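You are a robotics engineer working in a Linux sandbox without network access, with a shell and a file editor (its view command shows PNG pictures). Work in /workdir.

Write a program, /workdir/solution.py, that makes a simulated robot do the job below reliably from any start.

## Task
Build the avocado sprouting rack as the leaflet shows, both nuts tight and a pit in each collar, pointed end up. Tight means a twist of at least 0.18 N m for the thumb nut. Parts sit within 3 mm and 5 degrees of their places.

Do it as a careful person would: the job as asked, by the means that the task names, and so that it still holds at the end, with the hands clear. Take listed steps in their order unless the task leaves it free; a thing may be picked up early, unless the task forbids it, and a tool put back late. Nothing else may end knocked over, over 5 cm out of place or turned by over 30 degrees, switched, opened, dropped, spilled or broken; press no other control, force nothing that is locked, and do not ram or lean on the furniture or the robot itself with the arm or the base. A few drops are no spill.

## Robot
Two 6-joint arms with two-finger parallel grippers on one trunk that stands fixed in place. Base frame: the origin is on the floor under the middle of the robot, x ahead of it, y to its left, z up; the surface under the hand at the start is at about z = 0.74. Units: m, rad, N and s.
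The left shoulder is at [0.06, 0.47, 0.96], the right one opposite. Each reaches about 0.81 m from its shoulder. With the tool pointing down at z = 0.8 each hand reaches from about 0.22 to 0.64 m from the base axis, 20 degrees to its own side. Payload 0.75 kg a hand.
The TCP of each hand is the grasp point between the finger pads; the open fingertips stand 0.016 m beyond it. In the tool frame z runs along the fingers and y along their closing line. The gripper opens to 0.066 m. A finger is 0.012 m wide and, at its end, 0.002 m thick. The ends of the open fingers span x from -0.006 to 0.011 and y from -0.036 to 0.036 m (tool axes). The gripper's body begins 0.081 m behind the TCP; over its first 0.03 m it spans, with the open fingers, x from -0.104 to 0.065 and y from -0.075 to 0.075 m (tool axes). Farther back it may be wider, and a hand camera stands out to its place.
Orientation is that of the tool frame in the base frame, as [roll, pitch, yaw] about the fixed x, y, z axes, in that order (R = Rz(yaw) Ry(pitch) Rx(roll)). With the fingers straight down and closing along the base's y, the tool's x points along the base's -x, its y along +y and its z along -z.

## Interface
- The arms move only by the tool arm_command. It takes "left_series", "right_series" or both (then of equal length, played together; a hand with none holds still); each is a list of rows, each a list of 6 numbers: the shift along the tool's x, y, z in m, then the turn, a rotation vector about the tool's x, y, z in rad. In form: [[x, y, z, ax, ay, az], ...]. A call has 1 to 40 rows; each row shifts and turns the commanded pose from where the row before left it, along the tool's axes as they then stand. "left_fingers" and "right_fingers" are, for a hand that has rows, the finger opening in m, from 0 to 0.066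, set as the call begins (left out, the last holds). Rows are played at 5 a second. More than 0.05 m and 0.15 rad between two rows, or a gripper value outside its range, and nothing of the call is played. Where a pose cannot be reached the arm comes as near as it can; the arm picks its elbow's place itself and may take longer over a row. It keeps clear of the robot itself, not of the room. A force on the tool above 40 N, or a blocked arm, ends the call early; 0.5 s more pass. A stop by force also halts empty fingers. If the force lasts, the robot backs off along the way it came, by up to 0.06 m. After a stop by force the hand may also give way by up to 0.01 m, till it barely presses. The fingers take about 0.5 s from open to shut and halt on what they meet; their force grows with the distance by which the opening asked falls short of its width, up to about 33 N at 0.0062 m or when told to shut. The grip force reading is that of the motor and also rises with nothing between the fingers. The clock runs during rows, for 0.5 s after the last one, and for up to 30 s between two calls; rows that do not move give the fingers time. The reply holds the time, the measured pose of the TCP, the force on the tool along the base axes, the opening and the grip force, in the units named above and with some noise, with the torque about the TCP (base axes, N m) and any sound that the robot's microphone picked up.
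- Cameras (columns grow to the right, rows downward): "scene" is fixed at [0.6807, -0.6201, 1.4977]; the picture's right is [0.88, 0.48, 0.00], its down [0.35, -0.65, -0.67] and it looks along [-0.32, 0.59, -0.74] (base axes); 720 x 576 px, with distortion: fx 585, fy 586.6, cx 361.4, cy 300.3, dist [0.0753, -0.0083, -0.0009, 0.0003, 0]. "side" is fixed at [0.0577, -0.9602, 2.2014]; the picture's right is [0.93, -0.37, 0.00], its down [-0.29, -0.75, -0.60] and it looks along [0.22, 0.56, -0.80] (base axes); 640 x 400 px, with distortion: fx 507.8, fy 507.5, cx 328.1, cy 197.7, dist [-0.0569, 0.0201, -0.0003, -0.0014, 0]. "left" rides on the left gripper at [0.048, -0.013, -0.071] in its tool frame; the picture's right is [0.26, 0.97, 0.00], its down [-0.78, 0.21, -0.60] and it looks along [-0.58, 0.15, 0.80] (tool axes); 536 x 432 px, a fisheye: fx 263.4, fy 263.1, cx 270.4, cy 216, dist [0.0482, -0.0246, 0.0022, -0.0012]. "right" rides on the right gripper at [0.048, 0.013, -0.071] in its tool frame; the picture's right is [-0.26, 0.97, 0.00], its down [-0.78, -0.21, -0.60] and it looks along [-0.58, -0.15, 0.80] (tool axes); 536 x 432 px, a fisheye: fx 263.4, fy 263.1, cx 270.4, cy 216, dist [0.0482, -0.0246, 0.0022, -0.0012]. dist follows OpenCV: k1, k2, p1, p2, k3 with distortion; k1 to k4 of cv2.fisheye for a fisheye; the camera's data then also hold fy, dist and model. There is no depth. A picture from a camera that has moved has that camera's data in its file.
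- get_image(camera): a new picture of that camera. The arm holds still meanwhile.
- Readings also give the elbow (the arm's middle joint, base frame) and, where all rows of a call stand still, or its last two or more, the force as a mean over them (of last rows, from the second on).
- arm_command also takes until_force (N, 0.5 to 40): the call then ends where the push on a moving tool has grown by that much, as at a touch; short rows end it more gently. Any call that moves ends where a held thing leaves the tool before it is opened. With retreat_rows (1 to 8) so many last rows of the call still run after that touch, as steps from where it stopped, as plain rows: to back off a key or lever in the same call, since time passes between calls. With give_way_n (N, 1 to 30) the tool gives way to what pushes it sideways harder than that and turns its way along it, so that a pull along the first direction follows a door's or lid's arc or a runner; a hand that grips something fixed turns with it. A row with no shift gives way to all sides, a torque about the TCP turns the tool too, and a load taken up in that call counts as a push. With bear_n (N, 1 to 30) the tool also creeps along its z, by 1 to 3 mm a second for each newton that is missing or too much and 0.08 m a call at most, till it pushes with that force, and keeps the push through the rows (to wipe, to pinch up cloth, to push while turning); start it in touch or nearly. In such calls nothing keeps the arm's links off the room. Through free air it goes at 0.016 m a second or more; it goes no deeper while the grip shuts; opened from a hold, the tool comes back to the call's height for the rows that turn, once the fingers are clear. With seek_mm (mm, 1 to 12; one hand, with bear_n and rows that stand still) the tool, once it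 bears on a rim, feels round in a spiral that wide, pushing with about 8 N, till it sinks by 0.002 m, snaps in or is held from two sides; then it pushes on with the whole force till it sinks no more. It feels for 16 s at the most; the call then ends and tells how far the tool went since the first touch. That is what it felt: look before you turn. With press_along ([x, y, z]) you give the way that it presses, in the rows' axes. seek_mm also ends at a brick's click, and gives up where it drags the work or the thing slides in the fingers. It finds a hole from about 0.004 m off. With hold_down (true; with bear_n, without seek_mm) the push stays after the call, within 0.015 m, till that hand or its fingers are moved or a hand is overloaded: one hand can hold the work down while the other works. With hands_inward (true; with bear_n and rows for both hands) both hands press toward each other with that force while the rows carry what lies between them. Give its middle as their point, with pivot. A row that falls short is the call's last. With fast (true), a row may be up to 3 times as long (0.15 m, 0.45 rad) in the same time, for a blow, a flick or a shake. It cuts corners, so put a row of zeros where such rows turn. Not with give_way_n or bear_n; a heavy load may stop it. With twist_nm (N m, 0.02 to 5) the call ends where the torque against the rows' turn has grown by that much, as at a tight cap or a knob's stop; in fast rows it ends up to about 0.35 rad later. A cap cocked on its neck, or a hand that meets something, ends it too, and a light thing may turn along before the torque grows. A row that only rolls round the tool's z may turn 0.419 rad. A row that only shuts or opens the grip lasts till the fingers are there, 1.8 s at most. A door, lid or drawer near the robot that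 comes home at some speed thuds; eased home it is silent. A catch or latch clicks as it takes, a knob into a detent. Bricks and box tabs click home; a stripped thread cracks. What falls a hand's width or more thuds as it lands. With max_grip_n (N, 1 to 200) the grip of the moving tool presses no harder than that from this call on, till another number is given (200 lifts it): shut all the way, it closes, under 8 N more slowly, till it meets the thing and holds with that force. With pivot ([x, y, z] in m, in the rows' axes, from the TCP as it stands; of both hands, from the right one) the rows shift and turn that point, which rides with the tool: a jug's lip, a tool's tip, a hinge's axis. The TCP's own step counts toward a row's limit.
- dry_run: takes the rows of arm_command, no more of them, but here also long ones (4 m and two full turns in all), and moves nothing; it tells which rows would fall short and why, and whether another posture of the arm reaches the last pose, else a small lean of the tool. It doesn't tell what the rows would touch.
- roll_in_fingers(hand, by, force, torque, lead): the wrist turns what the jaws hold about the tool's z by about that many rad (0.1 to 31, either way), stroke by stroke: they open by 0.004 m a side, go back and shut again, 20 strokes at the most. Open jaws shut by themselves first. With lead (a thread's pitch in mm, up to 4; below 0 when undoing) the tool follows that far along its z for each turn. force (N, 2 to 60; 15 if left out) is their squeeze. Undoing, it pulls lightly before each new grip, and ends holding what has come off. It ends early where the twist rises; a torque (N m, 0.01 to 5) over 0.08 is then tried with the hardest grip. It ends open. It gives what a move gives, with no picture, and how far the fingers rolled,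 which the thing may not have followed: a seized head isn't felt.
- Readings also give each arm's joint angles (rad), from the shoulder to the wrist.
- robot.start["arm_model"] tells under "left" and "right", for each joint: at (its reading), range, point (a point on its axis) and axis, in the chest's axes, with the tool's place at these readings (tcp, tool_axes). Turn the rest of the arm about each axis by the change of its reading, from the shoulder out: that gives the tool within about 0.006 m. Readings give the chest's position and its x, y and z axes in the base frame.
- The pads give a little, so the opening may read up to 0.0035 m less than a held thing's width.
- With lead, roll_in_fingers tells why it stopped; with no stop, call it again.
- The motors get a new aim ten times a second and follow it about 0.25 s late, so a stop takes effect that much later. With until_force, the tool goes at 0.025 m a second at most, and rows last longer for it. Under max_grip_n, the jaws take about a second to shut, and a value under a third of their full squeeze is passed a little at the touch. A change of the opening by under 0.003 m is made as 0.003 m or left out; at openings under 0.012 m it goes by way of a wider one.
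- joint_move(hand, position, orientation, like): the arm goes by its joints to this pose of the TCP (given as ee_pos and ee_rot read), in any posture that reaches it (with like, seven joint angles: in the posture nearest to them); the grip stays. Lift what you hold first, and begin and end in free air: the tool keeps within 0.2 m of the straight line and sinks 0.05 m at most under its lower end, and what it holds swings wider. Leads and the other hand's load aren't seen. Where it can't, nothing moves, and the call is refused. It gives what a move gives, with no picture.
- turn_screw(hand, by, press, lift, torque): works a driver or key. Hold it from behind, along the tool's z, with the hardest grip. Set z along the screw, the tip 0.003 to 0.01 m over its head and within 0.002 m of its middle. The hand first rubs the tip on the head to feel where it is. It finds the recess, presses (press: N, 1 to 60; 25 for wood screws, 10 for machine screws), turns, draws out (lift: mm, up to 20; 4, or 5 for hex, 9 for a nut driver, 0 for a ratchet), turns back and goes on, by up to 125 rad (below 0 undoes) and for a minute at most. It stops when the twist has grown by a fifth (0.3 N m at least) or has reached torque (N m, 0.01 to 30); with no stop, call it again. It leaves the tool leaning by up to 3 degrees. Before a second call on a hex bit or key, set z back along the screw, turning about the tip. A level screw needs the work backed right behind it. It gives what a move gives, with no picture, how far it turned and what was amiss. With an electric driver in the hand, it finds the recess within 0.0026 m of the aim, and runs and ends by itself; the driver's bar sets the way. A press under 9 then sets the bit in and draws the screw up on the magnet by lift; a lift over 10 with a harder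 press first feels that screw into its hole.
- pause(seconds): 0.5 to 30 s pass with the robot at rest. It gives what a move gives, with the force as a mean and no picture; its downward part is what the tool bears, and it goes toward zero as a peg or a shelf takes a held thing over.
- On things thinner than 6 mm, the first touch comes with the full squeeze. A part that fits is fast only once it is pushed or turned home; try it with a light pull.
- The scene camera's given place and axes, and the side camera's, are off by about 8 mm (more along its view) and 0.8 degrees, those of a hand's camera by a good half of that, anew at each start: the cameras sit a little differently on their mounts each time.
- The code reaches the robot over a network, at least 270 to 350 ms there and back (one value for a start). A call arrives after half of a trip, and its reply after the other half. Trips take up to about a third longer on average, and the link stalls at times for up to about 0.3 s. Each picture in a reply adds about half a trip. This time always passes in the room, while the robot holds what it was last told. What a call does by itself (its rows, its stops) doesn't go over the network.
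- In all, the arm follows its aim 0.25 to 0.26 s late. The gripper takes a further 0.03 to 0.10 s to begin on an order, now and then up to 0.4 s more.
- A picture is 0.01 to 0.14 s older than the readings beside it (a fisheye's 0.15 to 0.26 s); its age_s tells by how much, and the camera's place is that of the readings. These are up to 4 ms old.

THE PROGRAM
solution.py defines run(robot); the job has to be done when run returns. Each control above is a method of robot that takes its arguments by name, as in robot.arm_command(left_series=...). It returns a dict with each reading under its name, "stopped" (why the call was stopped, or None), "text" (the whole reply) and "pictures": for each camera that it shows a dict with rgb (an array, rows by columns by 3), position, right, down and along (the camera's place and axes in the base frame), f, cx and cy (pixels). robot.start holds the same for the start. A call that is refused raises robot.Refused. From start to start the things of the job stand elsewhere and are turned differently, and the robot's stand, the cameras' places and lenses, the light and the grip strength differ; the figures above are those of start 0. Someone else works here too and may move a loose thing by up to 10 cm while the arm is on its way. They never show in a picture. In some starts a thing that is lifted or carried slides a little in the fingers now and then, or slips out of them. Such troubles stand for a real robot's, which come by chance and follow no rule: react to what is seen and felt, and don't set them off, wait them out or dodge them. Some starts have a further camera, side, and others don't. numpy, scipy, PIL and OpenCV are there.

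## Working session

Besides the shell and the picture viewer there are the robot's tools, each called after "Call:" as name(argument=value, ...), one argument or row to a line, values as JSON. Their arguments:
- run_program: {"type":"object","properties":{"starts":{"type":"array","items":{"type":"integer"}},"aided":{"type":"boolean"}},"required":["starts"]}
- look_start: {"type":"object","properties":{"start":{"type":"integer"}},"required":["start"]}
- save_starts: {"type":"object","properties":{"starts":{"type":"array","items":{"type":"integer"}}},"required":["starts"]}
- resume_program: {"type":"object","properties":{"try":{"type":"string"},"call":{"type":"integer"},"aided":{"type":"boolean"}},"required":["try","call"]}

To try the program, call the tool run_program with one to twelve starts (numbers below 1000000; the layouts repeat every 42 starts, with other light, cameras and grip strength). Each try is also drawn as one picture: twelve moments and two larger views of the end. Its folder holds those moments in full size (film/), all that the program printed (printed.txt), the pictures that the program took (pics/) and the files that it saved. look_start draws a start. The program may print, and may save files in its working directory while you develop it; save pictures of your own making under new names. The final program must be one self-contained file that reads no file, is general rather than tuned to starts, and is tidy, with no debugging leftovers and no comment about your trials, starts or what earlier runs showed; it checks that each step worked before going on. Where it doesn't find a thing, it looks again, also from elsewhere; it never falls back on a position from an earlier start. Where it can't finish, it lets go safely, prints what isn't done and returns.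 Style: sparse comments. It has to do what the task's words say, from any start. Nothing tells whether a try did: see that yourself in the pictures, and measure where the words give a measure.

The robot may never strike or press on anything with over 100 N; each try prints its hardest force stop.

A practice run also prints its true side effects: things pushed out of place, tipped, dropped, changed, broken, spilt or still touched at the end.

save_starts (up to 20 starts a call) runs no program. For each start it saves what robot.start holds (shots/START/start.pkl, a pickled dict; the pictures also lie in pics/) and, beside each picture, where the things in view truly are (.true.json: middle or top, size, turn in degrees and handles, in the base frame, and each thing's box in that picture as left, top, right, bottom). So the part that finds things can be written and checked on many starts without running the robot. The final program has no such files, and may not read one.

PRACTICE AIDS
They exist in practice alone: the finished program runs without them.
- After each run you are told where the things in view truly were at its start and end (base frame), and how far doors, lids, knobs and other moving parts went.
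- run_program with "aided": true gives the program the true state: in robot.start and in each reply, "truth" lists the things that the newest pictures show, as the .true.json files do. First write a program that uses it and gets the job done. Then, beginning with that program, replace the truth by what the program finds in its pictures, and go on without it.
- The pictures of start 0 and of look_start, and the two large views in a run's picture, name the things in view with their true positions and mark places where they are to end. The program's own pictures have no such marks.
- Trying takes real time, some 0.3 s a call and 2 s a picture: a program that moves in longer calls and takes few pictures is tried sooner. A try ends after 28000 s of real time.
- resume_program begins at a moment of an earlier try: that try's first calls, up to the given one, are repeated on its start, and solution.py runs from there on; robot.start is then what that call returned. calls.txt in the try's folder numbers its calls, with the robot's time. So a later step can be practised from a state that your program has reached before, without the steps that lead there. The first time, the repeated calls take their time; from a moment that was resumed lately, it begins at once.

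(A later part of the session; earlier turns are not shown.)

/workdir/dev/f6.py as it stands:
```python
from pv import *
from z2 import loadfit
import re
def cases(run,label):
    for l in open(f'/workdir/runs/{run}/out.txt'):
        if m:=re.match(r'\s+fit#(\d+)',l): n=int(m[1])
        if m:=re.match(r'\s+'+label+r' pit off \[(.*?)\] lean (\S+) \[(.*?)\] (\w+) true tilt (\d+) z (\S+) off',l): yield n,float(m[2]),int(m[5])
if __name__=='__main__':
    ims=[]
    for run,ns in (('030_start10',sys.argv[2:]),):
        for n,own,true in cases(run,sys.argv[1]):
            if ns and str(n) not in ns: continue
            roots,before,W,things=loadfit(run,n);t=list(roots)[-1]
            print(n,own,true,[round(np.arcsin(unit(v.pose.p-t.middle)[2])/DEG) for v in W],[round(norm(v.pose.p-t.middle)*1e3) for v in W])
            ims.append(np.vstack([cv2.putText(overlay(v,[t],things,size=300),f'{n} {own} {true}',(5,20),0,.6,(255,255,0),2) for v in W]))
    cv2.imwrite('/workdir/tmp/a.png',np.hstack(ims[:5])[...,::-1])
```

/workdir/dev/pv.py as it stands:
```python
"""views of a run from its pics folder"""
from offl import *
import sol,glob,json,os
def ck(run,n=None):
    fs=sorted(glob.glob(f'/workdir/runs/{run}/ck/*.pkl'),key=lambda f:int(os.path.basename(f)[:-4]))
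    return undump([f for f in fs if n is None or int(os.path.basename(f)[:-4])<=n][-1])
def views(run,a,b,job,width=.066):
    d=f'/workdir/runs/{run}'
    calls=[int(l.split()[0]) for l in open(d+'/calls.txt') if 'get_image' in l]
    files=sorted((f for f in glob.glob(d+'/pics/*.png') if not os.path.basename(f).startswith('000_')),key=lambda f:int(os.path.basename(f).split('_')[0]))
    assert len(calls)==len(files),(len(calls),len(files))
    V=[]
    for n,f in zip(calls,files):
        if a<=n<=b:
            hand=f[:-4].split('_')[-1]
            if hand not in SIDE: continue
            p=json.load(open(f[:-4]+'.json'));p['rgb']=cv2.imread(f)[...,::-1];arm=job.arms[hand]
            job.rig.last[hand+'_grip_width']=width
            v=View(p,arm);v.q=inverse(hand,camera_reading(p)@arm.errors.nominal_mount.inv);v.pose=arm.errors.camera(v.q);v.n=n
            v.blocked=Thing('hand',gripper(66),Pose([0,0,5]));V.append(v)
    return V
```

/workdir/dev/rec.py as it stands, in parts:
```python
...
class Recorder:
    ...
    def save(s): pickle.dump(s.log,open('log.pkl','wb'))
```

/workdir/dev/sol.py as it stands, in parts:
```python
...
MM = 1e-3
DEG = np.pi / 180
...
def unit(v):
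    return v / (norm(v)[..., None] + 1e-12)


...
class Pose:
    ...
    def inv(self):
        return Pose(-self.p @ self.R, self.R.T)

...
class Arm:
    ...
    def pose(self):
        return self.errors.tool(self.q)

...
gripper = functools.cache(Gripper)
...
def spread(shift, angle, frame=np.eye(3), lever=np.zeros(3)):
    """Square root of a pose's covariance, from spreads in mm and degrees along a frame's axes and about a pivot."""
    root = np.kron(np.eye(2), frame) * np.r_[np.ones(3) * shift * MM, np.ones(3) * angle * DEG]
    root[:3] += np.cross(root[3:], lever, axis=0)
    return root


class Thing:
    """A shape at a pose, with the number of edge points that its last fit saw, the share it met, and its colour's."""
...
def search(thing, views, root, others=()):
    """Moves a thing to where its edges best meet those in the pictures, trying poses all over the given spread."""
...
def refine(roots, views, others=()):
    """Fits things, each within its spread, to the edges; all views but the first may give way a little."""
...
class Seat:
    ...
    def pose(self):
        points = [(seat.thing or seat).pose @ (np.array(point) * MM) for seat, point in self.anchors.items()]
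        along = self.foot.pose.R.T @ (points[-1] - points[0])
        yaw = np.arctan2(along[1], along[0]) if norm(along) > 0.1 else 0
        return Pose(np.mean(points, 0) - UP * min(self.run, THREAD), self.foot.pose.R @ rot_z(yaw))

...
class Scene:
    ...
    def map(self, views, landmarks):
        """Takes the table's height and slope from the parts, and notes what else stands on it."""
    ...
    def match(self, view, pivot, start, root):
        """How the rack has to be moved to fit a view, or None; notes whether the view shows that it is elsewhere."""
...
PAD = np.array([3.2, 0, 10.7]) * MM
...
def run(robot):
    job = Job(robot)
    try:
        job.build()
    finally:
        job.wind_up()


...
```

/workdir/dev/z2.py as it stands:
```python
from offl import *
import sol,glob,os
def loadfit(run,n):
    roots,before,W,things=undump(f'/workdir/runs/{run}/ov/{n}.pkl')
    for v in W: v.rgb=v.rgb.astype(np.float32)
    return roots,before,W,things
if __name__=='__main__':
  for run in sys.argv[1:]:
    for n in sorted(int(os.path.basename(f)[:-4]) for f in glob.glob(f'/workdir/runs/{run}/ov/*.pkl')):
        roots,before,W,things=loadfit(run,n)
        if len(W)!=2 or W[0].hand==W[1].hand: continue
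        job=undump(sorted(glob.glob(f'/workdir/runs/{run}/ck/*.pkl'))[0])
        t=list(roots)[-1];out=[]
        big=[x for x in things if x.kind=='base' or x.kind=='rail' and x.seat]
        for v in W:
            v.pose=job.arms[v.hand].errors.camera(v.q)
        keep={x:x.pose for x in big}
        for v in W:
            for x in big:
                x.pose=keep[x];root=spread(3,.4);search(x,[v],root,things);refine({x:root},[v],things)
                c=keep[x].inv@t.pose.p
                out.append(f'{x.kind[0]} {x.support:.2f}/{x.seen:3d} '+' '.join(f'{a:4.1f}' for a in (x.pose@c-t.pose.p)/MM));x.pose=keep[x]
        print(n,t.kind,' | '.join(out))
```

View /workdir/tmp/a.png

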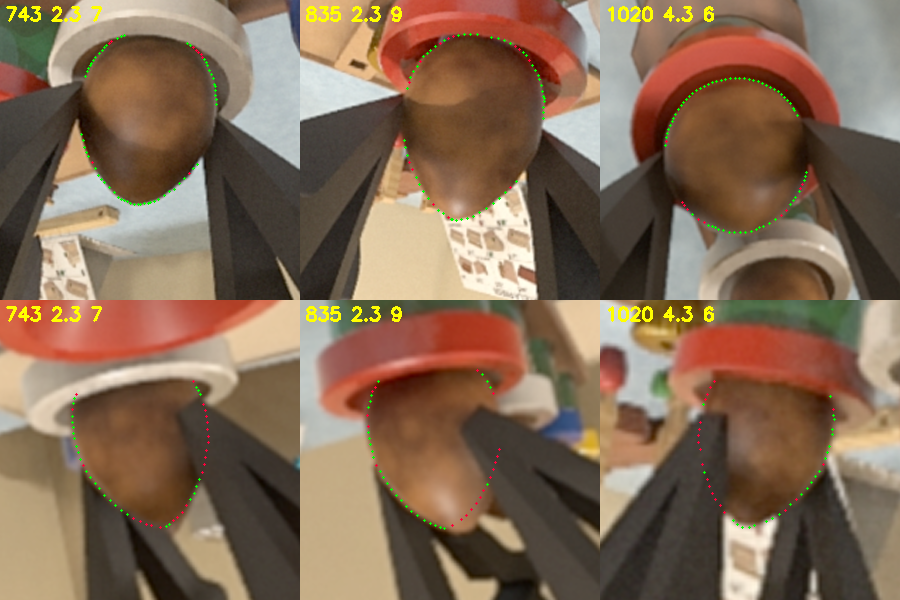

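```bash
cd /workdir/dev; cat > f7.py <<'E'
from f6 import *
label=sys.argv[1]
def one(run):
    out=[];job=ck(run,100)
    for n,own,true in cases(run,label):
        roots,before,W,things=loadfit(run,n);t=list(roots)[-1];c=list(roots)[0]
        if len(W)<2: continue
        if label=='before':
            for v in W[1:]: v.blocked=Thing('hand',gripper(34),v.blocked.pose)
        up=c.seat.pose.R[:,2];start=t.pose;res=[]
        ball=start@[0,0,.017];start=Pose(ball-c.seat.pose.R@[0,0,.017],c.seat.pose.R)
        for V in (W,W[1:2]):
            t.pose=start;V=[copy.copy(v) for v in V]
            root=spread(.8,[6,6,.1],lever=t.pose.p-ball)
            search(t,V,root,things);refine({t:root},V,things)
            res+=[np.arccos(t.pose.R[:,2]@up)/DEG,t.support]
        out.append((true,own,*res,np.arcsin(unit(W[0].pose.p-ball)[2])/DEG))
    return out
if __name__=='__main__':
    from multiprocessing import Pool
    A=np.array(sum(Pool(2).map(one,[os.path.basename(d) for d in sorted(glob.glob('/workdir/runs/030_*'))]),[]))
    np.save(f'/workdir/tmp/{label}.npy',A)
    for name,m in (('steep own view',A[:,6]>42),('flat own view',A[:,6]<=42)):
        B=A[m&(A[:,0]<14)];print(name,len(B))
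        for k,n in ((1,'old'),(2,'both'),(4,'watcher')): print('  ',n,'bias %.1f sd %.1f'%((B[:,k]-B[:,0]).mean(),(B[:,k]-B[:,0]).std()),np.percentile(B[:,k]-B[:,0],[5,25,50,75,95]).round(1))
E
OMP_NUM_THREADS=1 timeout 575 python3 f7.py before; OMP_NUM_THREADS=1 timeout 575 python3 f7.py placed
```

```text
steep own view 132
   old bias -1.9 sd 1.5 [-4.2 -2.5 -1.8 -1.   0.4]
   both bias -0.5 sd 1.5 [-2.9 -1.3 -0.5  0.3  1.8]
   watcher bias -0.2 sd 2.2 [-3.8 -1.7  0.1  1.2  3.4]
flat own view 47
   old bias -3.3 sd 1.6 [-6.  -4.4 -3.1 -2.3 -1.1]
   both bias -2.3 sd 1.7 [-4.4 -3.1 -2.4 -1.4  0.3]
   watcher bias -1.3 sd 2.5 [-4.4 -2.3 -1.4 -0.2  2.1]
steep own view 157
   old bias -1.6 sd 2.6 [-5.8 -3.2 -1.9  0.1  2.9]
   both bias -0.6 sd 1.9 [-4.  -1.4 -0.5  0.5  2. ]
   watcher bias -1.0 sd 1.9 [-4.8 -2.  -0.7  0.3  1.6]
flat own view 2
   old bias -1.9 sd 4.5 [-6.  -4.2 -1.9  0.3  2.1]
   both bias -0.2 sd 3.4 [-3.3 -1.9 -0.2  1.4  2.8]
   watcher bias 1.5 sd 3.2 [-1.4 -0.1  1.5  3.1  4.4]
```

```bash
cd /workdir/dev; cat > f8.py <<'E'
from f6 import *
def one(run):
    out=[];job=ck(run,100);on=False;fresh=False;seen=set()
    for l in open(f'/workdir/runs/{run}/out.txt'):
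        if l.startswith('pick pit'): w=l.split();on=int(w[11])<=2;tilt=int(w[7]);row=[];hand=w[3];k=0
        if l.startswith(('EXTRA','  review')): break
        if on and (m:=re.match(r'\s+fit#(\d+) \w+ .*\| pit',l)) and m[1] not in seen:
            seen.add(m[1])
            roots,before,W,things=loadfit(run,int(m[1]));t=list(roots)[-1];c=list(roots)[0]
            if len(W)<2 or W[0].width>.06: continue
            for v in W[1:]: v.blocked=Thing('hand',gripper(34),v.blocked.pose)
            tool=job.arms[hand].errors.tool(W[0].q);ball=t.pose@[0,0,.017]
            if not row: nominal=(tool.inv@before[t]).R
            R=tool.R@nominal;t.pose=Pose(ball-R@[0,0,.017],R)
            root=spread(.8,[8,8,.1],lever=t.pose.p-ball)
            search(t,W,root,things);refine({t:root},W,things)
            d=tool.R.T@np.cross(R[:,2],t.pose.R[:,2])/DEG;b=(tool.inv@(t.pose@[0,0,.022])-PAD)/MM
            row.append(f'({d[1]:4.1f},{np.hypot(d[0],d[2])*np.sign(d[0]):4.1f} {t.support:.2f} @{b[0]:.1f},{b[2]:.1f})')
        if on and (m:=re.match(r'\s+before pit.*true tilt (\d+)',l)): out.append((tilt,f'{run[9:]} {hand[0]} tilt {tilt} true {m[1]} '+' '.join(row)));on=False
    return out
if __name__=='__main__':
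    from multiprocessing import Pool
    for r in sorted(sum(Pool(2).map(one,[os.path.basename(d) for d in sorted(glob.glob('/workdir/runs/030_*'))]),[])): print(r[1])
E
OMP_NUM_THREADS=1 timeout 575 python3 f8.py
```

```text
0 l tilt 0 true 1 (-0.1,-1.0 0.81 @0.3,-0.2) (-1.2,-1.1 0.80 @0.4,-0.5) (-1.7,-0.9 0.84 @0.6,-0.7)
0 r tilt 0 true 4 ( 1.4,-1.6 0.84 @0.5,-1.3) ( 0.0,-0.9 0.78 @0.8,-2.0) (-0.2,-0.6 0.79 @0.8,-2.0)
10 l tilt 0 true 2 ( 0.9,-1.1 0.83 @-0.8,-2.1) ( 0.1,-1.1 0.84 @-0.6,-2.4) ( 1.3,-1.0 0.79 @-0.9,-1.9)
12 r tilt 0 true 1 ( 2.3, 0.7 0.87 @0.0,-1.6) (-0.7, 0.7 0.78 @0.3,-1.5) ( 0.3, 0.8 0.80 @-0.0,-0.6)
12 r tilt 0 true 1 (-0.2,-0.6 0.80 @-0.0,-0.9) (-0.2,-0.2 0.81 @0.2,-1.2) (-0.5, 0.4 0.84 @0.3,-1.6)
12 r tilt 0 true 2 (-0.6,-0.7 0.90 @0.5,-0.0) (-0.5, 0.0 0.83 @0.5,-0.0) (-1.1, 0.0 0.85 @0.6,-0.2) (-2.1,-0.3 0.85 @0.8,-0.6)
17 l tilt 0 true 2 ( 0.9, 1.9 0.84 @0.8,-1.9) (-0.1, 0.3 0.83 @1.3,-2.7) (-0.1,-0.3 0.89 @1.2,-2.7)
2 l tilt 0 true 4 ( 0.4,-5.7 0.82 @1.1,-0.3) (-0.5,-5.7 0.81 @1.3,-0.6) (-0.8,-5.7 0.84 @1.3,-0.7)
6 l tilt 0 true 1 (-2.1,-0.5 0.81 @0.8,-0.0) (-0.9, 0.2 0.83 @1.6,-0.6) (-0.7,-0.0 0.83 @1.6,-0.6)
6 l tilt 0 true 2 ( 2.3, 0.2 0.79 @0.7,-0.2) ( 1.1,-0.8 0.76 @1.2,-0.9) ( 2.0,-0.6 0.77 @0.9,-0.5)
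9 l tilt 0 true 3 (-0.8, 1.4 0.75 @-1.2,0.9) ( 1.7,-0.4 0.76 @0.1,-0.1) ( 2.3,-0.3 0.77 @0.2,-0.8) ( 0.3,-0.3 0.76 @0.4,-1.2)
9 r tilt 0 true 1 (-0.4,-0.6 0.85 @0.1,-2.3) (-1.2,-0.2 0.70 @0.3,-2.8) (-0.5, 1.1 0.82 @0.4,-3.2)
0 l tilt 10 true 4 ( 1.6,-0.2 0.81 @0.7,1.0) ( 1.3,-0.2 0.67 @0.8,0.9) (-0.4,-0.3 0.78 @0.9,0.6)
10 l tilt 10 true 2 ( 1.0,-0.3 0.80 @0.1,-0.0) ( 0.4,-0.5 0.75 @0.5,-0.5) ( 0.5,-0.5 0.76 @0.4,-0.5)
15 r tilt 10 true 4 ( 0.3, 1.7 0.83 @0.7,-2.8) (-0.9, 2.4 0.80 @0.8,-3.1) (-0.8, 2.1 0.80 @0.8,-3.0)
17 l tilt 10 true 3 ( 1.9, 0.6 0.80 @1.4,-1.3) (-0.8,-0.4 0.70 @2.1,-2.7) ( 0.9, 0.4 0.74 @1.8,-2.0)
19 r tilt 10 true 2 (-4.2,-2.2 0.84 @2.7,-1.6) (-1.2,-2.7 0.81 @3.4,-2.1) (-2.0,-2.6 0.83 @3.5,-2.2)
2 l tilt 10 true 2 ( 1.0, 0.8 0.86 @0.9,-1.3) ( 1.2, 1.2 0.69 @0.8,-1.2) ( 1.7, 0.4 0.76 @0.7,-1.4)
6 l tilt 10 true 2 ( 0.9, 0.2 0.72 @0.9,0.5) ( 1.0,-0.1 0.66 @1.2,0.2) ( 0.3,-0.4 0.81 @1.3,-0.0)
17 l tilt 20 true 3 ( 0.2,-0.1 0.77 @-0.4,-2.4) ( 0.6, 2.5 0.68 @-0.4,-2.2) ( 1.1, 3.0 0.63 @-0.8,-1.8)
2 l tilt 20 true 7 ( 0.2, 0.1 0.80 @2.0,-0.3) ( 2.6, 2.1 0.71 @1.7,0.5) ( 3.9,-1.1 0.58 @4.3,-3.3)
9 l tilt 20 true 4 ( 1.9,-0.4 0.78 @1.9,-0.8) ( 2.7,-0.3 0.65 @2.4,-1.2) ( 1.9,-0.2 0.66 @2.4,-1.3)
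0 l tilt 25 true 4 ( 1.4, 0.6 0.77 @2.9,0.7) ( 3.3, 2.1 0.67 @2.5,1.4) ( 2.2, 0.5 0.67 @3.5,0.2)
10 l tilt 25 true 7 ( 1.7, 0.6 0.78 @0.5,0.9) ( 2.5, 2.5 0.72 @0.2,1.3) (-0.6,-0.3 0.72 @1.4,-0.3)
15 r tilt 25 true 5 (-0.1,-0.3 0.84 @-0.8,0.8) ( 1.4,-1.1 0.74 @-0.7,0.7) ( 0.0,-0.2 0.74 @-0.6,0.6)
6 l tilt 25 true 3 ( 2.1,-0.9 0.77 @1.5,2.3) ( 1.4,-1.3 0.65 @1.8,1.8) ( 0.9,-1.4 0.73 @1.8,1.7) ( 0.1,-1.6 0.70 @2.0,1.4) ( 1.5,-1.4 0.70 @1.8,1.7)
12 l tilt 30 true 3 ( 0.6,-0.7 0.81 @0.8,-1.4) ( 1.5,-0.9 0.68 @0.7,-1.3) ( 1.4,-0.9 0.72 @1.8,-2.3)
19 l tilt 30 true 8 ( 0.6,-1.3 0.82 @-0.5,0.4) ( 3.1,-0.8 0.75 @-0.4,0.6) ( 0.2,-2.3 0.66 @-0.5,0.7)
2 l tilt 30 true 7 ( 0.5, 0.4 0.79 @1.3,0.1) ( 2.3, 0.9 0.71 @1.3,0.2) ( 0.8, 1.1 0.71 @1.3,0.1)
9 l tilt 30 true 1 (-1.9,-0.0 0.78 @1.1,0.4) (-1.1,-1.7 0.67 @0.4,1.1) ( 2.7,-0.4 0.65 @1.3,0.6) ( 0.2,-1.2 0.64 @0.4,1.2) (-1.5, 0.0 0.66 @0.4,1.0)
10 l tilt 35 true 9 ( 0.3,-0.0 0.77 @2.8,-0.8) ( 6.7, 0.9 0.71 @2.5,-0.2) ( 2.6, 0.3 0.72 @2.8,-0.7) (-0.7,-0.4 0.71 @3.4,-1.5) ( 5.4, 0.6 0.66 @2.5,-0.5)
15 l tilt 35 true 5 ( 2.3, 0.7 0.85 @-0.7,-0.2) ( 5.5, 0.5 0.69 @-0.8,-0.0) ( 1.5, 0.4 0.64 @-0.4,-0.5)
19 l tilt 45 true 2 (-1.4, 0.8 0.83 @-1.5,1.4) (-1.4, 0.3 0.73 @-1.2,1.1) (-0.2, 1.9 0.70 @-1.8,1.8)
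```

```bash
cd /workdir; ls; wc -l src/*; df -h . | tail -1
```

```text
cache
dev
pics
runs
shots
solution.py
src
start0
tmp
  187 src/a_geom.py
   43 src/b_errors.py
  154 src/c_arm.py
  111 src/d_view.py
  150 src/e_slam.py
  121 src/f_shapes.py
   21 src/f_shapez.py
  129 src/g_fit.py
  142 src/h_find.py
  269 src/i_scene.py
  217 src/j_plan.py
  410 src/k_job.py
 1954 total
/dev/vda        252G   14G   68G  17% /
```

```bash
cd /workdir; cat src/k_job.py
```

```text
# ---------------------------------------------------------------- the job

# Tool poses (x, y towards the own side, z, heading, tilt) from which each hand surveys the table.
SURVEY = [(0.33, 0.17, 1.0, 0, 0), (0.33, 0.36, 0.98, 0, 0), (0.4, 0.42, 0.97, 50, 15), (0.52, 0.36, 0.98, -40, 10),
          (0.52, 0.25, 0.97, 10, 30), (0.4, 0.22, 0.96, 90, 0), (0.42, 0.1, 0.96, 120, 5), (0.45, 0.02, 0.95, 50, 35),
          (0.36, 0.0, 0.95, 10, 20), (0.34, 0.08, 0.95, -45, 0), (0.3, 0.2, 0.95, -90, 0), (0.3, 0.3, 0.95, -20, 25),
          (0.3, 0.28, 1.05, 40, -20), (0.45, 0.33, 0.95, 150, 0), (0.4, 0.15, 0.94, 70, 40), (0.34, 0.33, 1.0, 30, 0)]
TIGHT = 0.28
STEPS, TROUBLES = 150, 25


def lookouts(hand, swing=0):
    return [within_reach(hand, tool_pose([x, -SIDE[hand] * y, z], SIDE[hand] * (heading + swing) * DEG, tilt * DEG))
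            for x, y, z, heading, tilt in SURVEY]


def ring(pose, radius, z=0.0):
    a = np.arange(8) * np.pi / 4
    return pose @ np.c_[radius * np.cos(a), radius * np.sin(a), np.full(8, z)]


class Job:
    def __init__(self, robot):
        self.rig, self.scene = Rig(robot), Scene()
        self.arms, self.planner, self.seats = self.rig.arms, Planner(self.scene), leaflet(self.scene.base)
        self.focus, self.stop, self.troubles, self.inspected = np.array([0.45, 0, TABLE]), None, 0, False

    def other(self, arm):
        return self.arms[OTHER[arm.hand]]

    def is_loose(self, thing):
        return thing in self.scene.things and thing not in self.scene.rack and all(arm.held is not thing for arm in self.arms.values())

    def travel(self, arm, goal):
        try:
            path = self.planner.route(arm, goal, self.other(arm).limbs)[1]
        except NoWay:
            self.planner.tried.append(goal)
            raise
        arm.follow(path, fingers=None if arm.held else OPEN)

    def park(self, arm):
        home = tool_pose([0.3, -0.38 * SIDE[arm.hand], 1.02], 0)
        if not arm.held and norm(home.minus(arm.pose)) > 0.03:
            self.travel(arm, home)

    # ------------------------------------------------------------ looking

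    def look(self, arm):
        return View(self.rig.picture(arm.hand), arm)

    def tour(self, arm, poses):
        views = []
        self.park(self.other(arm))
        for pose in poses:
            with contextlib.suppress(NoWay):
                self.travel(arm, pose)
                views.append(self.look(arm))
        return views

    def survey(self):
        """Calibrates the arms and finds all parts, looking from other angles while some are missing."""
        views = []
        for arm in self.arms.values():
            arm.move(tool_pose([*arm.pose.p[:2], max(1.02, arm.pose.p[2])], 0))
        for swing in (0, -25, 25):
            latest = [view for hand, arm in self.arms.items() for view in self.tour(arm, lookouts(hand, swing + 5 * self.troubles))]
            views += latest
            landmarks = Calibration(views, {hand: arm.errors for hand, arm in self.arms.items()}).points
            for hand, arm in self.arms.items():
                own = [view for view in views if view.hand == hand]
                arm.white = table_colour(own)
                for view in own:
                    view.white = arm.white
            self.scene.discover(latest, FAIR if swing else SURE)
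            if not self.scene.lost:
                break
        if self.scene.base in self.scene.lost:
            raise Failed("the base is missing")
        self.scene.map(views, landmarks)

    def look_again(self):
        """Checks the parts round the place of a trouble, and searches ever farther for those that are gone."""
        def remoteness(option):
            offset = (option[1] @ option[0].errors.mount).inv @ self.focus
            return norm(offset) + 0.4 * norm(unit(offset) - unit(np.array([0, -0.3, 1])))

        scene, views, swing = self.scene, [], (self.troubles % 3 - 1) * 20
        options = sorted(((arm, pose) for arm in self.arms.values() if not arm.held for pose in lookouts(arm.hand, swing)), key=remoteness)
        for batch, least in ((options[:5], SURE), (options[5:12], SURE), (options[12:], FAIR)):
            for arm in self.arms.values():
                poses = [pose for owner, pose in batch if owner is arm]
                views += self.tour(arm, poses) if poses else []
            scene.review(scene.of("base"), views)
            scene.discover(views, least, ["base"])
            if scene.of("base"):
                tops = [t for t in scene.things if t.kind in PARTS and (self.is_loose(t) or t.seat and not scene.bears(t))]
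                scene.review([t for t in tops if norm((t.middle - self.focus)[:2]) < 0.15], views)
                scene.discover(views, least)
            if not scene.lost:
                break

    def measure(self, arm, stop, watcher=None):
        """Finds how the held part sits in the fingers and where its seat is; False where the part is not made out."""
        if not arm.holding:
            raise Slipped(f"the {name(arm.held.kind)} has left the fingers")
        views = [self.look(a) for a in (arm, watcher) if a]
        thing, tool = arm.held, arm.errors.tool(views[0].q)
        thing.pose = tool @ arm.hold.inv
        roots = [spread([1.5 * s, 0.6, 1.5 * s], [0.8, 2 * s, 0.8], tool.R, thing.pose.p - tool @ PAD) for s in (1, 2.5, 6)]
        found = self.scene.locate(thing, roots, views, stop.supports)
        arm.hold = thing.pose.inv @ tool
        for support in stop.supports:
            if support.gone or self.scene.astray:
                raise Missing(support)
        return found

    def watch(self, arm, seat, goal):
        """Brings the free hand to where it sees the part go in, if there is such a place."""
        thing, watcher, depth, place = arm.held, self.other(arm), seat.fit.depth * MM, seat.pose
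        others = [Thing("hand", gripper(66), goal(z)) for z in (depth + 0.005, 0, 0.04, 0.08)] + arm.limbs
        eyes = [goal(depth) @ arm.errors.mount.p]
        if thing.shape is RAIL:
            place, eyes = place @ Pose([-np.sign(arm.hold.p[0] + SIDE[arm.hand] * MM) * SOCKETS[1] * MM, 0, 0]), []
        points = np.vstack([ring(place, min(thing.shape.box[1, 1], 0.02), depth + z) for z in (2 * MM, 0.02)])
        with contextlib.suppress(NoWay):
            watcher.follow(self.planner.viewpoint(watcher, points, [thing, *seat.supports], others, eyes, 15 if thing.shape is PIT else 30))
            return watcher

    def inspect(self):
        """Looks at the finished rack from several sides: all that could still shift shows in the pits."""
        pits, views = self.scene.of("pit"), []
        for arm in self.arms.values():
            self.park(self.other(arm))
            pair, eyes = sorted(pits, key=lambda pit: norm(pit.pose.p - shoulder(arm.hand)))[:2], []
            points = np.vstack([ring(pit.pose, 0.015, 0.025) for pit in pair])
            with contextlib.suppress(NoWay):
                for _ in range(2):
                    arm.follow(self.planner.viewpoint(arm, points, pair, self.other(arm).limbs, eyes, 15))
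                    views.append(self.look(arm))
                    eyes.append(views[-1].pose.p)
        self.scene.review(pits, views)
        self.inspected = True

    # ------------------------------------------------------------ taking and setting down

    def reach(self, arm, thing, hold):
        """Brings the open fingers down round a part."""
        self.focus, tool = thing.pose.p, thing.pose @ hold
        above = thing.hull[:, 2].max() + 0.022 - (tool @ TIP)[2]
        self.park(self.other(arm))
        self.travel(arm, within_reach(arm.hand, tool.shifted(UP * above)))
        roots = [standing(thing, scale) for scale in ((1,) if thing.seat else (1, 3))]
        if not self.scene.locate(thing, roots, [self.look(arm)]) and (thing.gone or not thing.seat):
            raise Missing(thing)
        tool = thing.pose @ hold
        close = within_reach(arm.hand, tool.shifted(UP * (above - 0.015)))
        arm.move(close, 0.01, fingers=opening(span(thing.shape, hold)))
        arm.settle(close, 2 * MM, tries=3)
        arm.move(tool.shifted(UP * 2 * MM), 0.008)
        arm.settle(tool.shifted(UP * MM), 0.9 * MM, tries=5)

    def grip(self, arm, thing, hold, force):
        arm.fingers(0, 6, max_grip_n=force)
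        say('    shut', arm.width, arm.reading('grip_force'))  # dev
        if abs(arm.width - span(thing.shape, hold)) > 5 * MM:
            raise Missing(thing)

    def pick(self, arm, thing, hold):
        self.reach(arm, thing, hold)
        self.grip(arm, thing, hold, GRIPS[thing.shape].force)
        off = (arm.pose.inv @ (thing.pose @ hold @ PAD))[1]
        arm.held, arm.hold, self.stop = thing, thing.pose.inv @ arm.pose @ Pose([0, off, 0]), None
        self.lift(arm)

    def lift(self, arm):
        """Draws the held part straight up till it is free."""
        heights = np.arange(0.025, 0.11, 0.01)
        free = (z for z in heights if self.scene.clearance(arm.held.hull + UP * z, without=[arm.held]) > 4 * MM)
        arm.rise(next(free, heights[0]), 0.005)

    def deliver(self, arm, stops):
        """Sets the held part down at the best of the stops, and looks how it has come to stand."""
        thing, planned = arm.held, arm.hold
        cost, stop, turned = self.planner.delivery(arm.hand, thing, planned, stops)
        if stop is None:
            raise Failed(f"the {name(thing.kind)} cannot be set down as it is held")
        say(f'  deliver {thing.kind} by {arm.hand} to', (stop.pose.p / MM).round(), f'cost {cost:.1f}', 'seat' if stop.supports else f'spot lean {stop.pose.lean / DEG:.0f}')  # dev

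        def goal(height):
            return (stop.pose @ turned @ arm.hold).shifted(UP * height)

        self.focus, self.stop, self.inspected = stop.pose.p, stop, False
        stop.tries += 1
        self.park(self.other(arm))
        self.travel(arm, within_reach(arm.hand, goal(max(stop.fit.depth * MM + 0.012, 0.036 * bool(stop.supports)))))
        watcher = self.watch(arm, stop, goal) if stop.supports else None
        if not self.measure(arm, stop, watcher) and stop.supports:
            raise Missing(thing)
        if norm(arm.hold.minus(planned) * ([1] * 3 + [0.08] * 3)) > 0.011:
            return say('   slid', arm.hold.minus(planned))  # dev
            return
        self.insert(arm, stop, goal, watcher)
        self.release(arm)
        thing.pose = stop.pose @ turned
        found = self.scene.locate(thing, [let_go(thing)], [self.look(a) for a in (arm, watcher) if a], stop.supports)
        report('  placed', thing, stop)  # dev
        if not found:
            raise Missing(thing)

    def insert(self, arm, stop, goal, watcher):
        """Lowers the held part; where it catches, lifts it a little, looks, and aims anew."""
        thing, depth, aim = arm.held, stop.fit.depth * MM, stop.fit.aim * MM
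        feet, level = np.array([[x * MM, 0, 0] for x in (SOCKETS if thing.shape is RAIL else [0])]), depth
        for attempt in range(6):
            if stop.supports:
                arm.move(goal(level + 5 * MM), 0.005)
                arm.settle(goal(level + 5 * MM), 2 * aim, arm.hold.inv @ feet, 3)
                self.measure(arm, stop, watcher)
            astray = rot_z(2.4 * (attempt + 4 * self.troubles))[:, 0] * aim * (attempt > 1)
            arm.settle(goal(level + 3 * MM).shifted(astray), aim, arm.hold.inv @ feet)
            self.sink(arm, goal(0).shifted(astray), level, (0.5 if thing.shape is PIT else 2.5) * MM)
            if not stop.supports:
                return
            self.measure(arm, stop, watcher)
            gap = (stop.pose.inv @ (thing.pose @ feet))[:, 2].max()
            say('    gap', ((thing.pose @ feet - stop.pose @ feet) / MM).round(1).ravel())  # dev
            if gap < (2.3 + 0.15 * attempt) * MM:
                return
            level = depth if gap > depth - 4 * MM else gap
        raise Failed(f"the {name(thing.kind)} does not go in")

    def sink(self, arm, bottom, level, press):
        """Goes down by steps, till the part meets something."""
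        calm = arm.reading("contact_force")[2]
        steps = sorted({h for h in (level - 5 * MM, level - 11 * MM, level - 17 * MM, min(level - 5 * MM, 6 * MM)) if h > 3 * MM})
        for height in steps[::-1] + [-press, -press - 2 * MM]:
            arm.move(bottom.shifted(UP * height), 0.003, free=False)
            left, push = arm.pose @ PAD - bottom @ PAD, arm.reading("contact_force")[2] - calm
            say(f'    sunk to {height / MM:.0f}:', (left / MM).round(1), round(push, 1), arm.reading('contact_force'))  # dev
            if push > 5 or left[2] < 0.3 * MM:
                break
        arm.relax()

    def release(self, arm):
        thing, arm.held = arm.held, None
        arm.fingers(opening(arm.width))
        self.leave(arm, thing)

    def leave(self, arm, thing):
        arm.rise(thing.hull[:, 2].max() + 0.01 - (arm.pose @ TIP)[2], 0.008)
        arm.rise(0.012, fingers=OPEN)

    def tighten(self, seat):
        """Runs a nut down with a light grip that slips at the end, then twists it tight with a hard one."""
        nut = seat.thing
        hand, hold, headings = self.planner.stroke(nut)
        say(f'tighten by {hand} tilt {180 - hold.lean / DEG:.0f} arc {len(headings) * 5 - 5}')  # dev
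        arm, first, arc = self.arms[hand], headings[0], headings[0] - headings[-1]
        pace, snug, twist, unseen = 0.3 if hold.lean > 3.1 else 0.15, False, TIGHT, 0

        def tools(start, end, step, sink=0.0):
            shares = np.linspace(0, 1, 2 + int(abs(end - start) / step))[1:]
            return [upright(nut.pose.p - UP * sink * share, start + (end - start) * share) @ hold for share in shares]

        self.reach(arm, nut, upright((0, 0, 0), first - seat.pose.yaw) @ hold)
        for _ in range(int(9 * 2 * np.pi / arc) + 12):
            hard = snug or seat.run > THREAD + PITCH
            self.grip(arm, nut, hold, 200 if hard else GRIPS[NUT].force)
            angle, calm = min(arc, 0.8) if hard else arc, arm.reading("torque")[2]
            path = tools(first, first - angle, 0.03 if hard else pace, 0.6 * MM + PITCH * angle / (2 * np.pi))
            try:
                arm.trace(path, free=False, fast=not hard, twist_nm=twist if hard else 0.13)
                tight = snug = hard and arm.reading("torque")[2] - calm > TIGHT
                twist = max(twist - 0.02 * hard, 0.21)
            except Twisted:
                tight, snug = hard, True
            except Slipped:
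                tight, snug, unseen = False, False, np.pi
            say('    stroke', hard, tight, arm.reading('torque'), arm.reading('contact_force'), ((arm.pose.inv @ (nut.pose @ hold @ PAD) - PAD) / MM).round(1))  # dev
            arm.fingers(NUT_OPENING)
            arm.rest()
            turned = wrap(first - arc / 2 - (arm.pose @ hold.inv).yaw) + arc / 2
            views = [self.look(arm)] if tight else []
            arm.trace(tools(first - turned, first, pace), fast=True)
            seat.run, unseen = seat.run + PITCH * turned / (2 * np.pi), unseen + turned
            nut.pose = Pose([*nut.pose.p[:2], seat.pose.p[2]], nut.pose.R)
            if snug or unseen > 3:
                self.scene.locate(nut, [spread([1, 1, 1.5 if tight else 0.2], 0.3)], [self.look(arm)] + views)
                say('    height', ((seat.pose.inv @ nut.pose.p) / MM).round(1), round(seat.run / MM, 1))  # dev
                seat.take(nut)
                unseen = 0
            seat.tight = tight and seat.run > THREAD - 2 * MM
            if seat.tight:
                break
            arm.settle(upright(nut.pose.p, first) @ hold, 1.5 * MM, PAD[None], 3)
        self.leave(arm, nut)
        if not seat.tight:
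            raise Failed("the nut does not get tight")

    # ------------------------------------------------------------ the whole job

    def first_open(self):
        """The first seat whose step is not done, after noting the parts that have come to sit in theirs."""
        for seat in self.seats:
            for thing in self.scene.of(seat.kind):
                if not seat.thing and self.is_loose(thing) and seat.holds(thing):
                    seat.take(thing)
            if not seat.done:
                return seat

    def set_down(self, arm, due=None):
        """Gets rid of what a hand still holds: into its seat if that is due, but after two tries onto the table."""
        seat = next(seat for seat in self.seats if seat.kind == arm.held.kind and not seat.thing)
        self.deliver(arm, self.planner.onward(arm, seat, seat is due and seat.tries % 3 != 2))

    def advance(self):
        """Takes the job one leg further; False where it is done."""
        checkpoint(self)  # dev
        if self.scene.bare is None:
            self.survey()
            return True
        if self.scene.base in self.scene.lost:
            raise Missing(self.scene.base)
        seat, holder = self.first_open(), next((arm for arm in self.arms.values() if arm.held), None)
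        if holder:
            self.set_down(holder, seat)
        elif seat and seat.thing:
            self.tighten(seat)
        elif seat:
            thing, hand, hold, stops = self.planner.plan(list(filter(self.is_loose, self.scene.of(seat.kind))), seat)
            self.pick(self.arms[hand], thing, hold)
            self.deliver(self.arms[hand], stops)
        elif not self.inspected:
            self.inspect()
        else:
            return False
        return True

    def free(self, arm):
        """Gets a hand out of touch after a trouble, and notes what it has lost."""
        thing, scene = arm.held, self.scene
        arm.rest()
        if thing:
            arm.fingers(0, 5)
            if not arm.holding:
                floor = self.focus[2] if norm((thing.pose.p - self.focus)[:2]) < 0.015 else scene.table
                arm.held, thing.pose = None, thing.pose.shifted(UP * (floor - thing.hull[:, 2].min()))
                self.focus = thing.pose.p
                scene.lose(thing)
            elif self.stop in self.seats and self.stop.holds(thing, 0.7):
                self.release(arm)
            else:
                self.lift(arm)
        points, room = arm.bulk()
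        if arm.held or scene.clearance(arm.pose @ points, room) < 0.012:
            if not arm.held:
                arm.fingers(arm.width + 0.012 * (0.004 < arm.width and arm.reading("grip_force") > 5))
            arm.rise(max(scene.table + 0.2 - arm.pose.p[2], 0.02), 0.01)

    def recover(self, trouble):
        scene = self.scene
        self.planner.tried += [arm.pose for arm in self.arms.values()]
        for arm in self.arms.values():
            self.free(arm)
        if scene.bare is not None:
            if isinstance(trouble, Missing) and self.is_loose(trouble.thing):
                scene.lose(trouble.thing)
            if not self.seats[2].thing and self.stop in self.seats:
                scene.lose(scene.base)
            self.look_again()

    def build(self):
        trouble = None
        for _ in range(STEPS):
            try:
                if trouble:
                    self.recover(trouble)
                    trouble = None
                if not self.advance():
                    return
            except Failed as failure:
                trouble, self.troubles = failure, self.troubles + 1
                print(f"Trouble: {trouble}.")
                say('TROUBLE', trouble)  # dev
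                if self.troubles == TROUBLES:
                    return

    def wind_up(self):
        """Lets go of everything, draws the hands back, and tells what is not done."""
        for arm in self.arms.values():
            with contextlib.suppress(Failed):
                self.free(arm)
            for _ in range(3):
                with contextlib.suppress(Failed):
                    if arm.held:
                        self.set_down(arm)
        for arm in [*self.arms.values()] * 2:
            with contextlib.suppress(Failed):
                self.park(arm)
        left = [f"a {name(seat.kind)} is not {'tight' if seat.thing else 'in its place'}" for seat in self.seats if not seat.done]
        print(f"Not done: {'; '.join(left)}." if left else "The rack is built.")


def run(robot):
    job = Job(robot)
    try:
        job.build()
    finally:
        job.wind_up()
```

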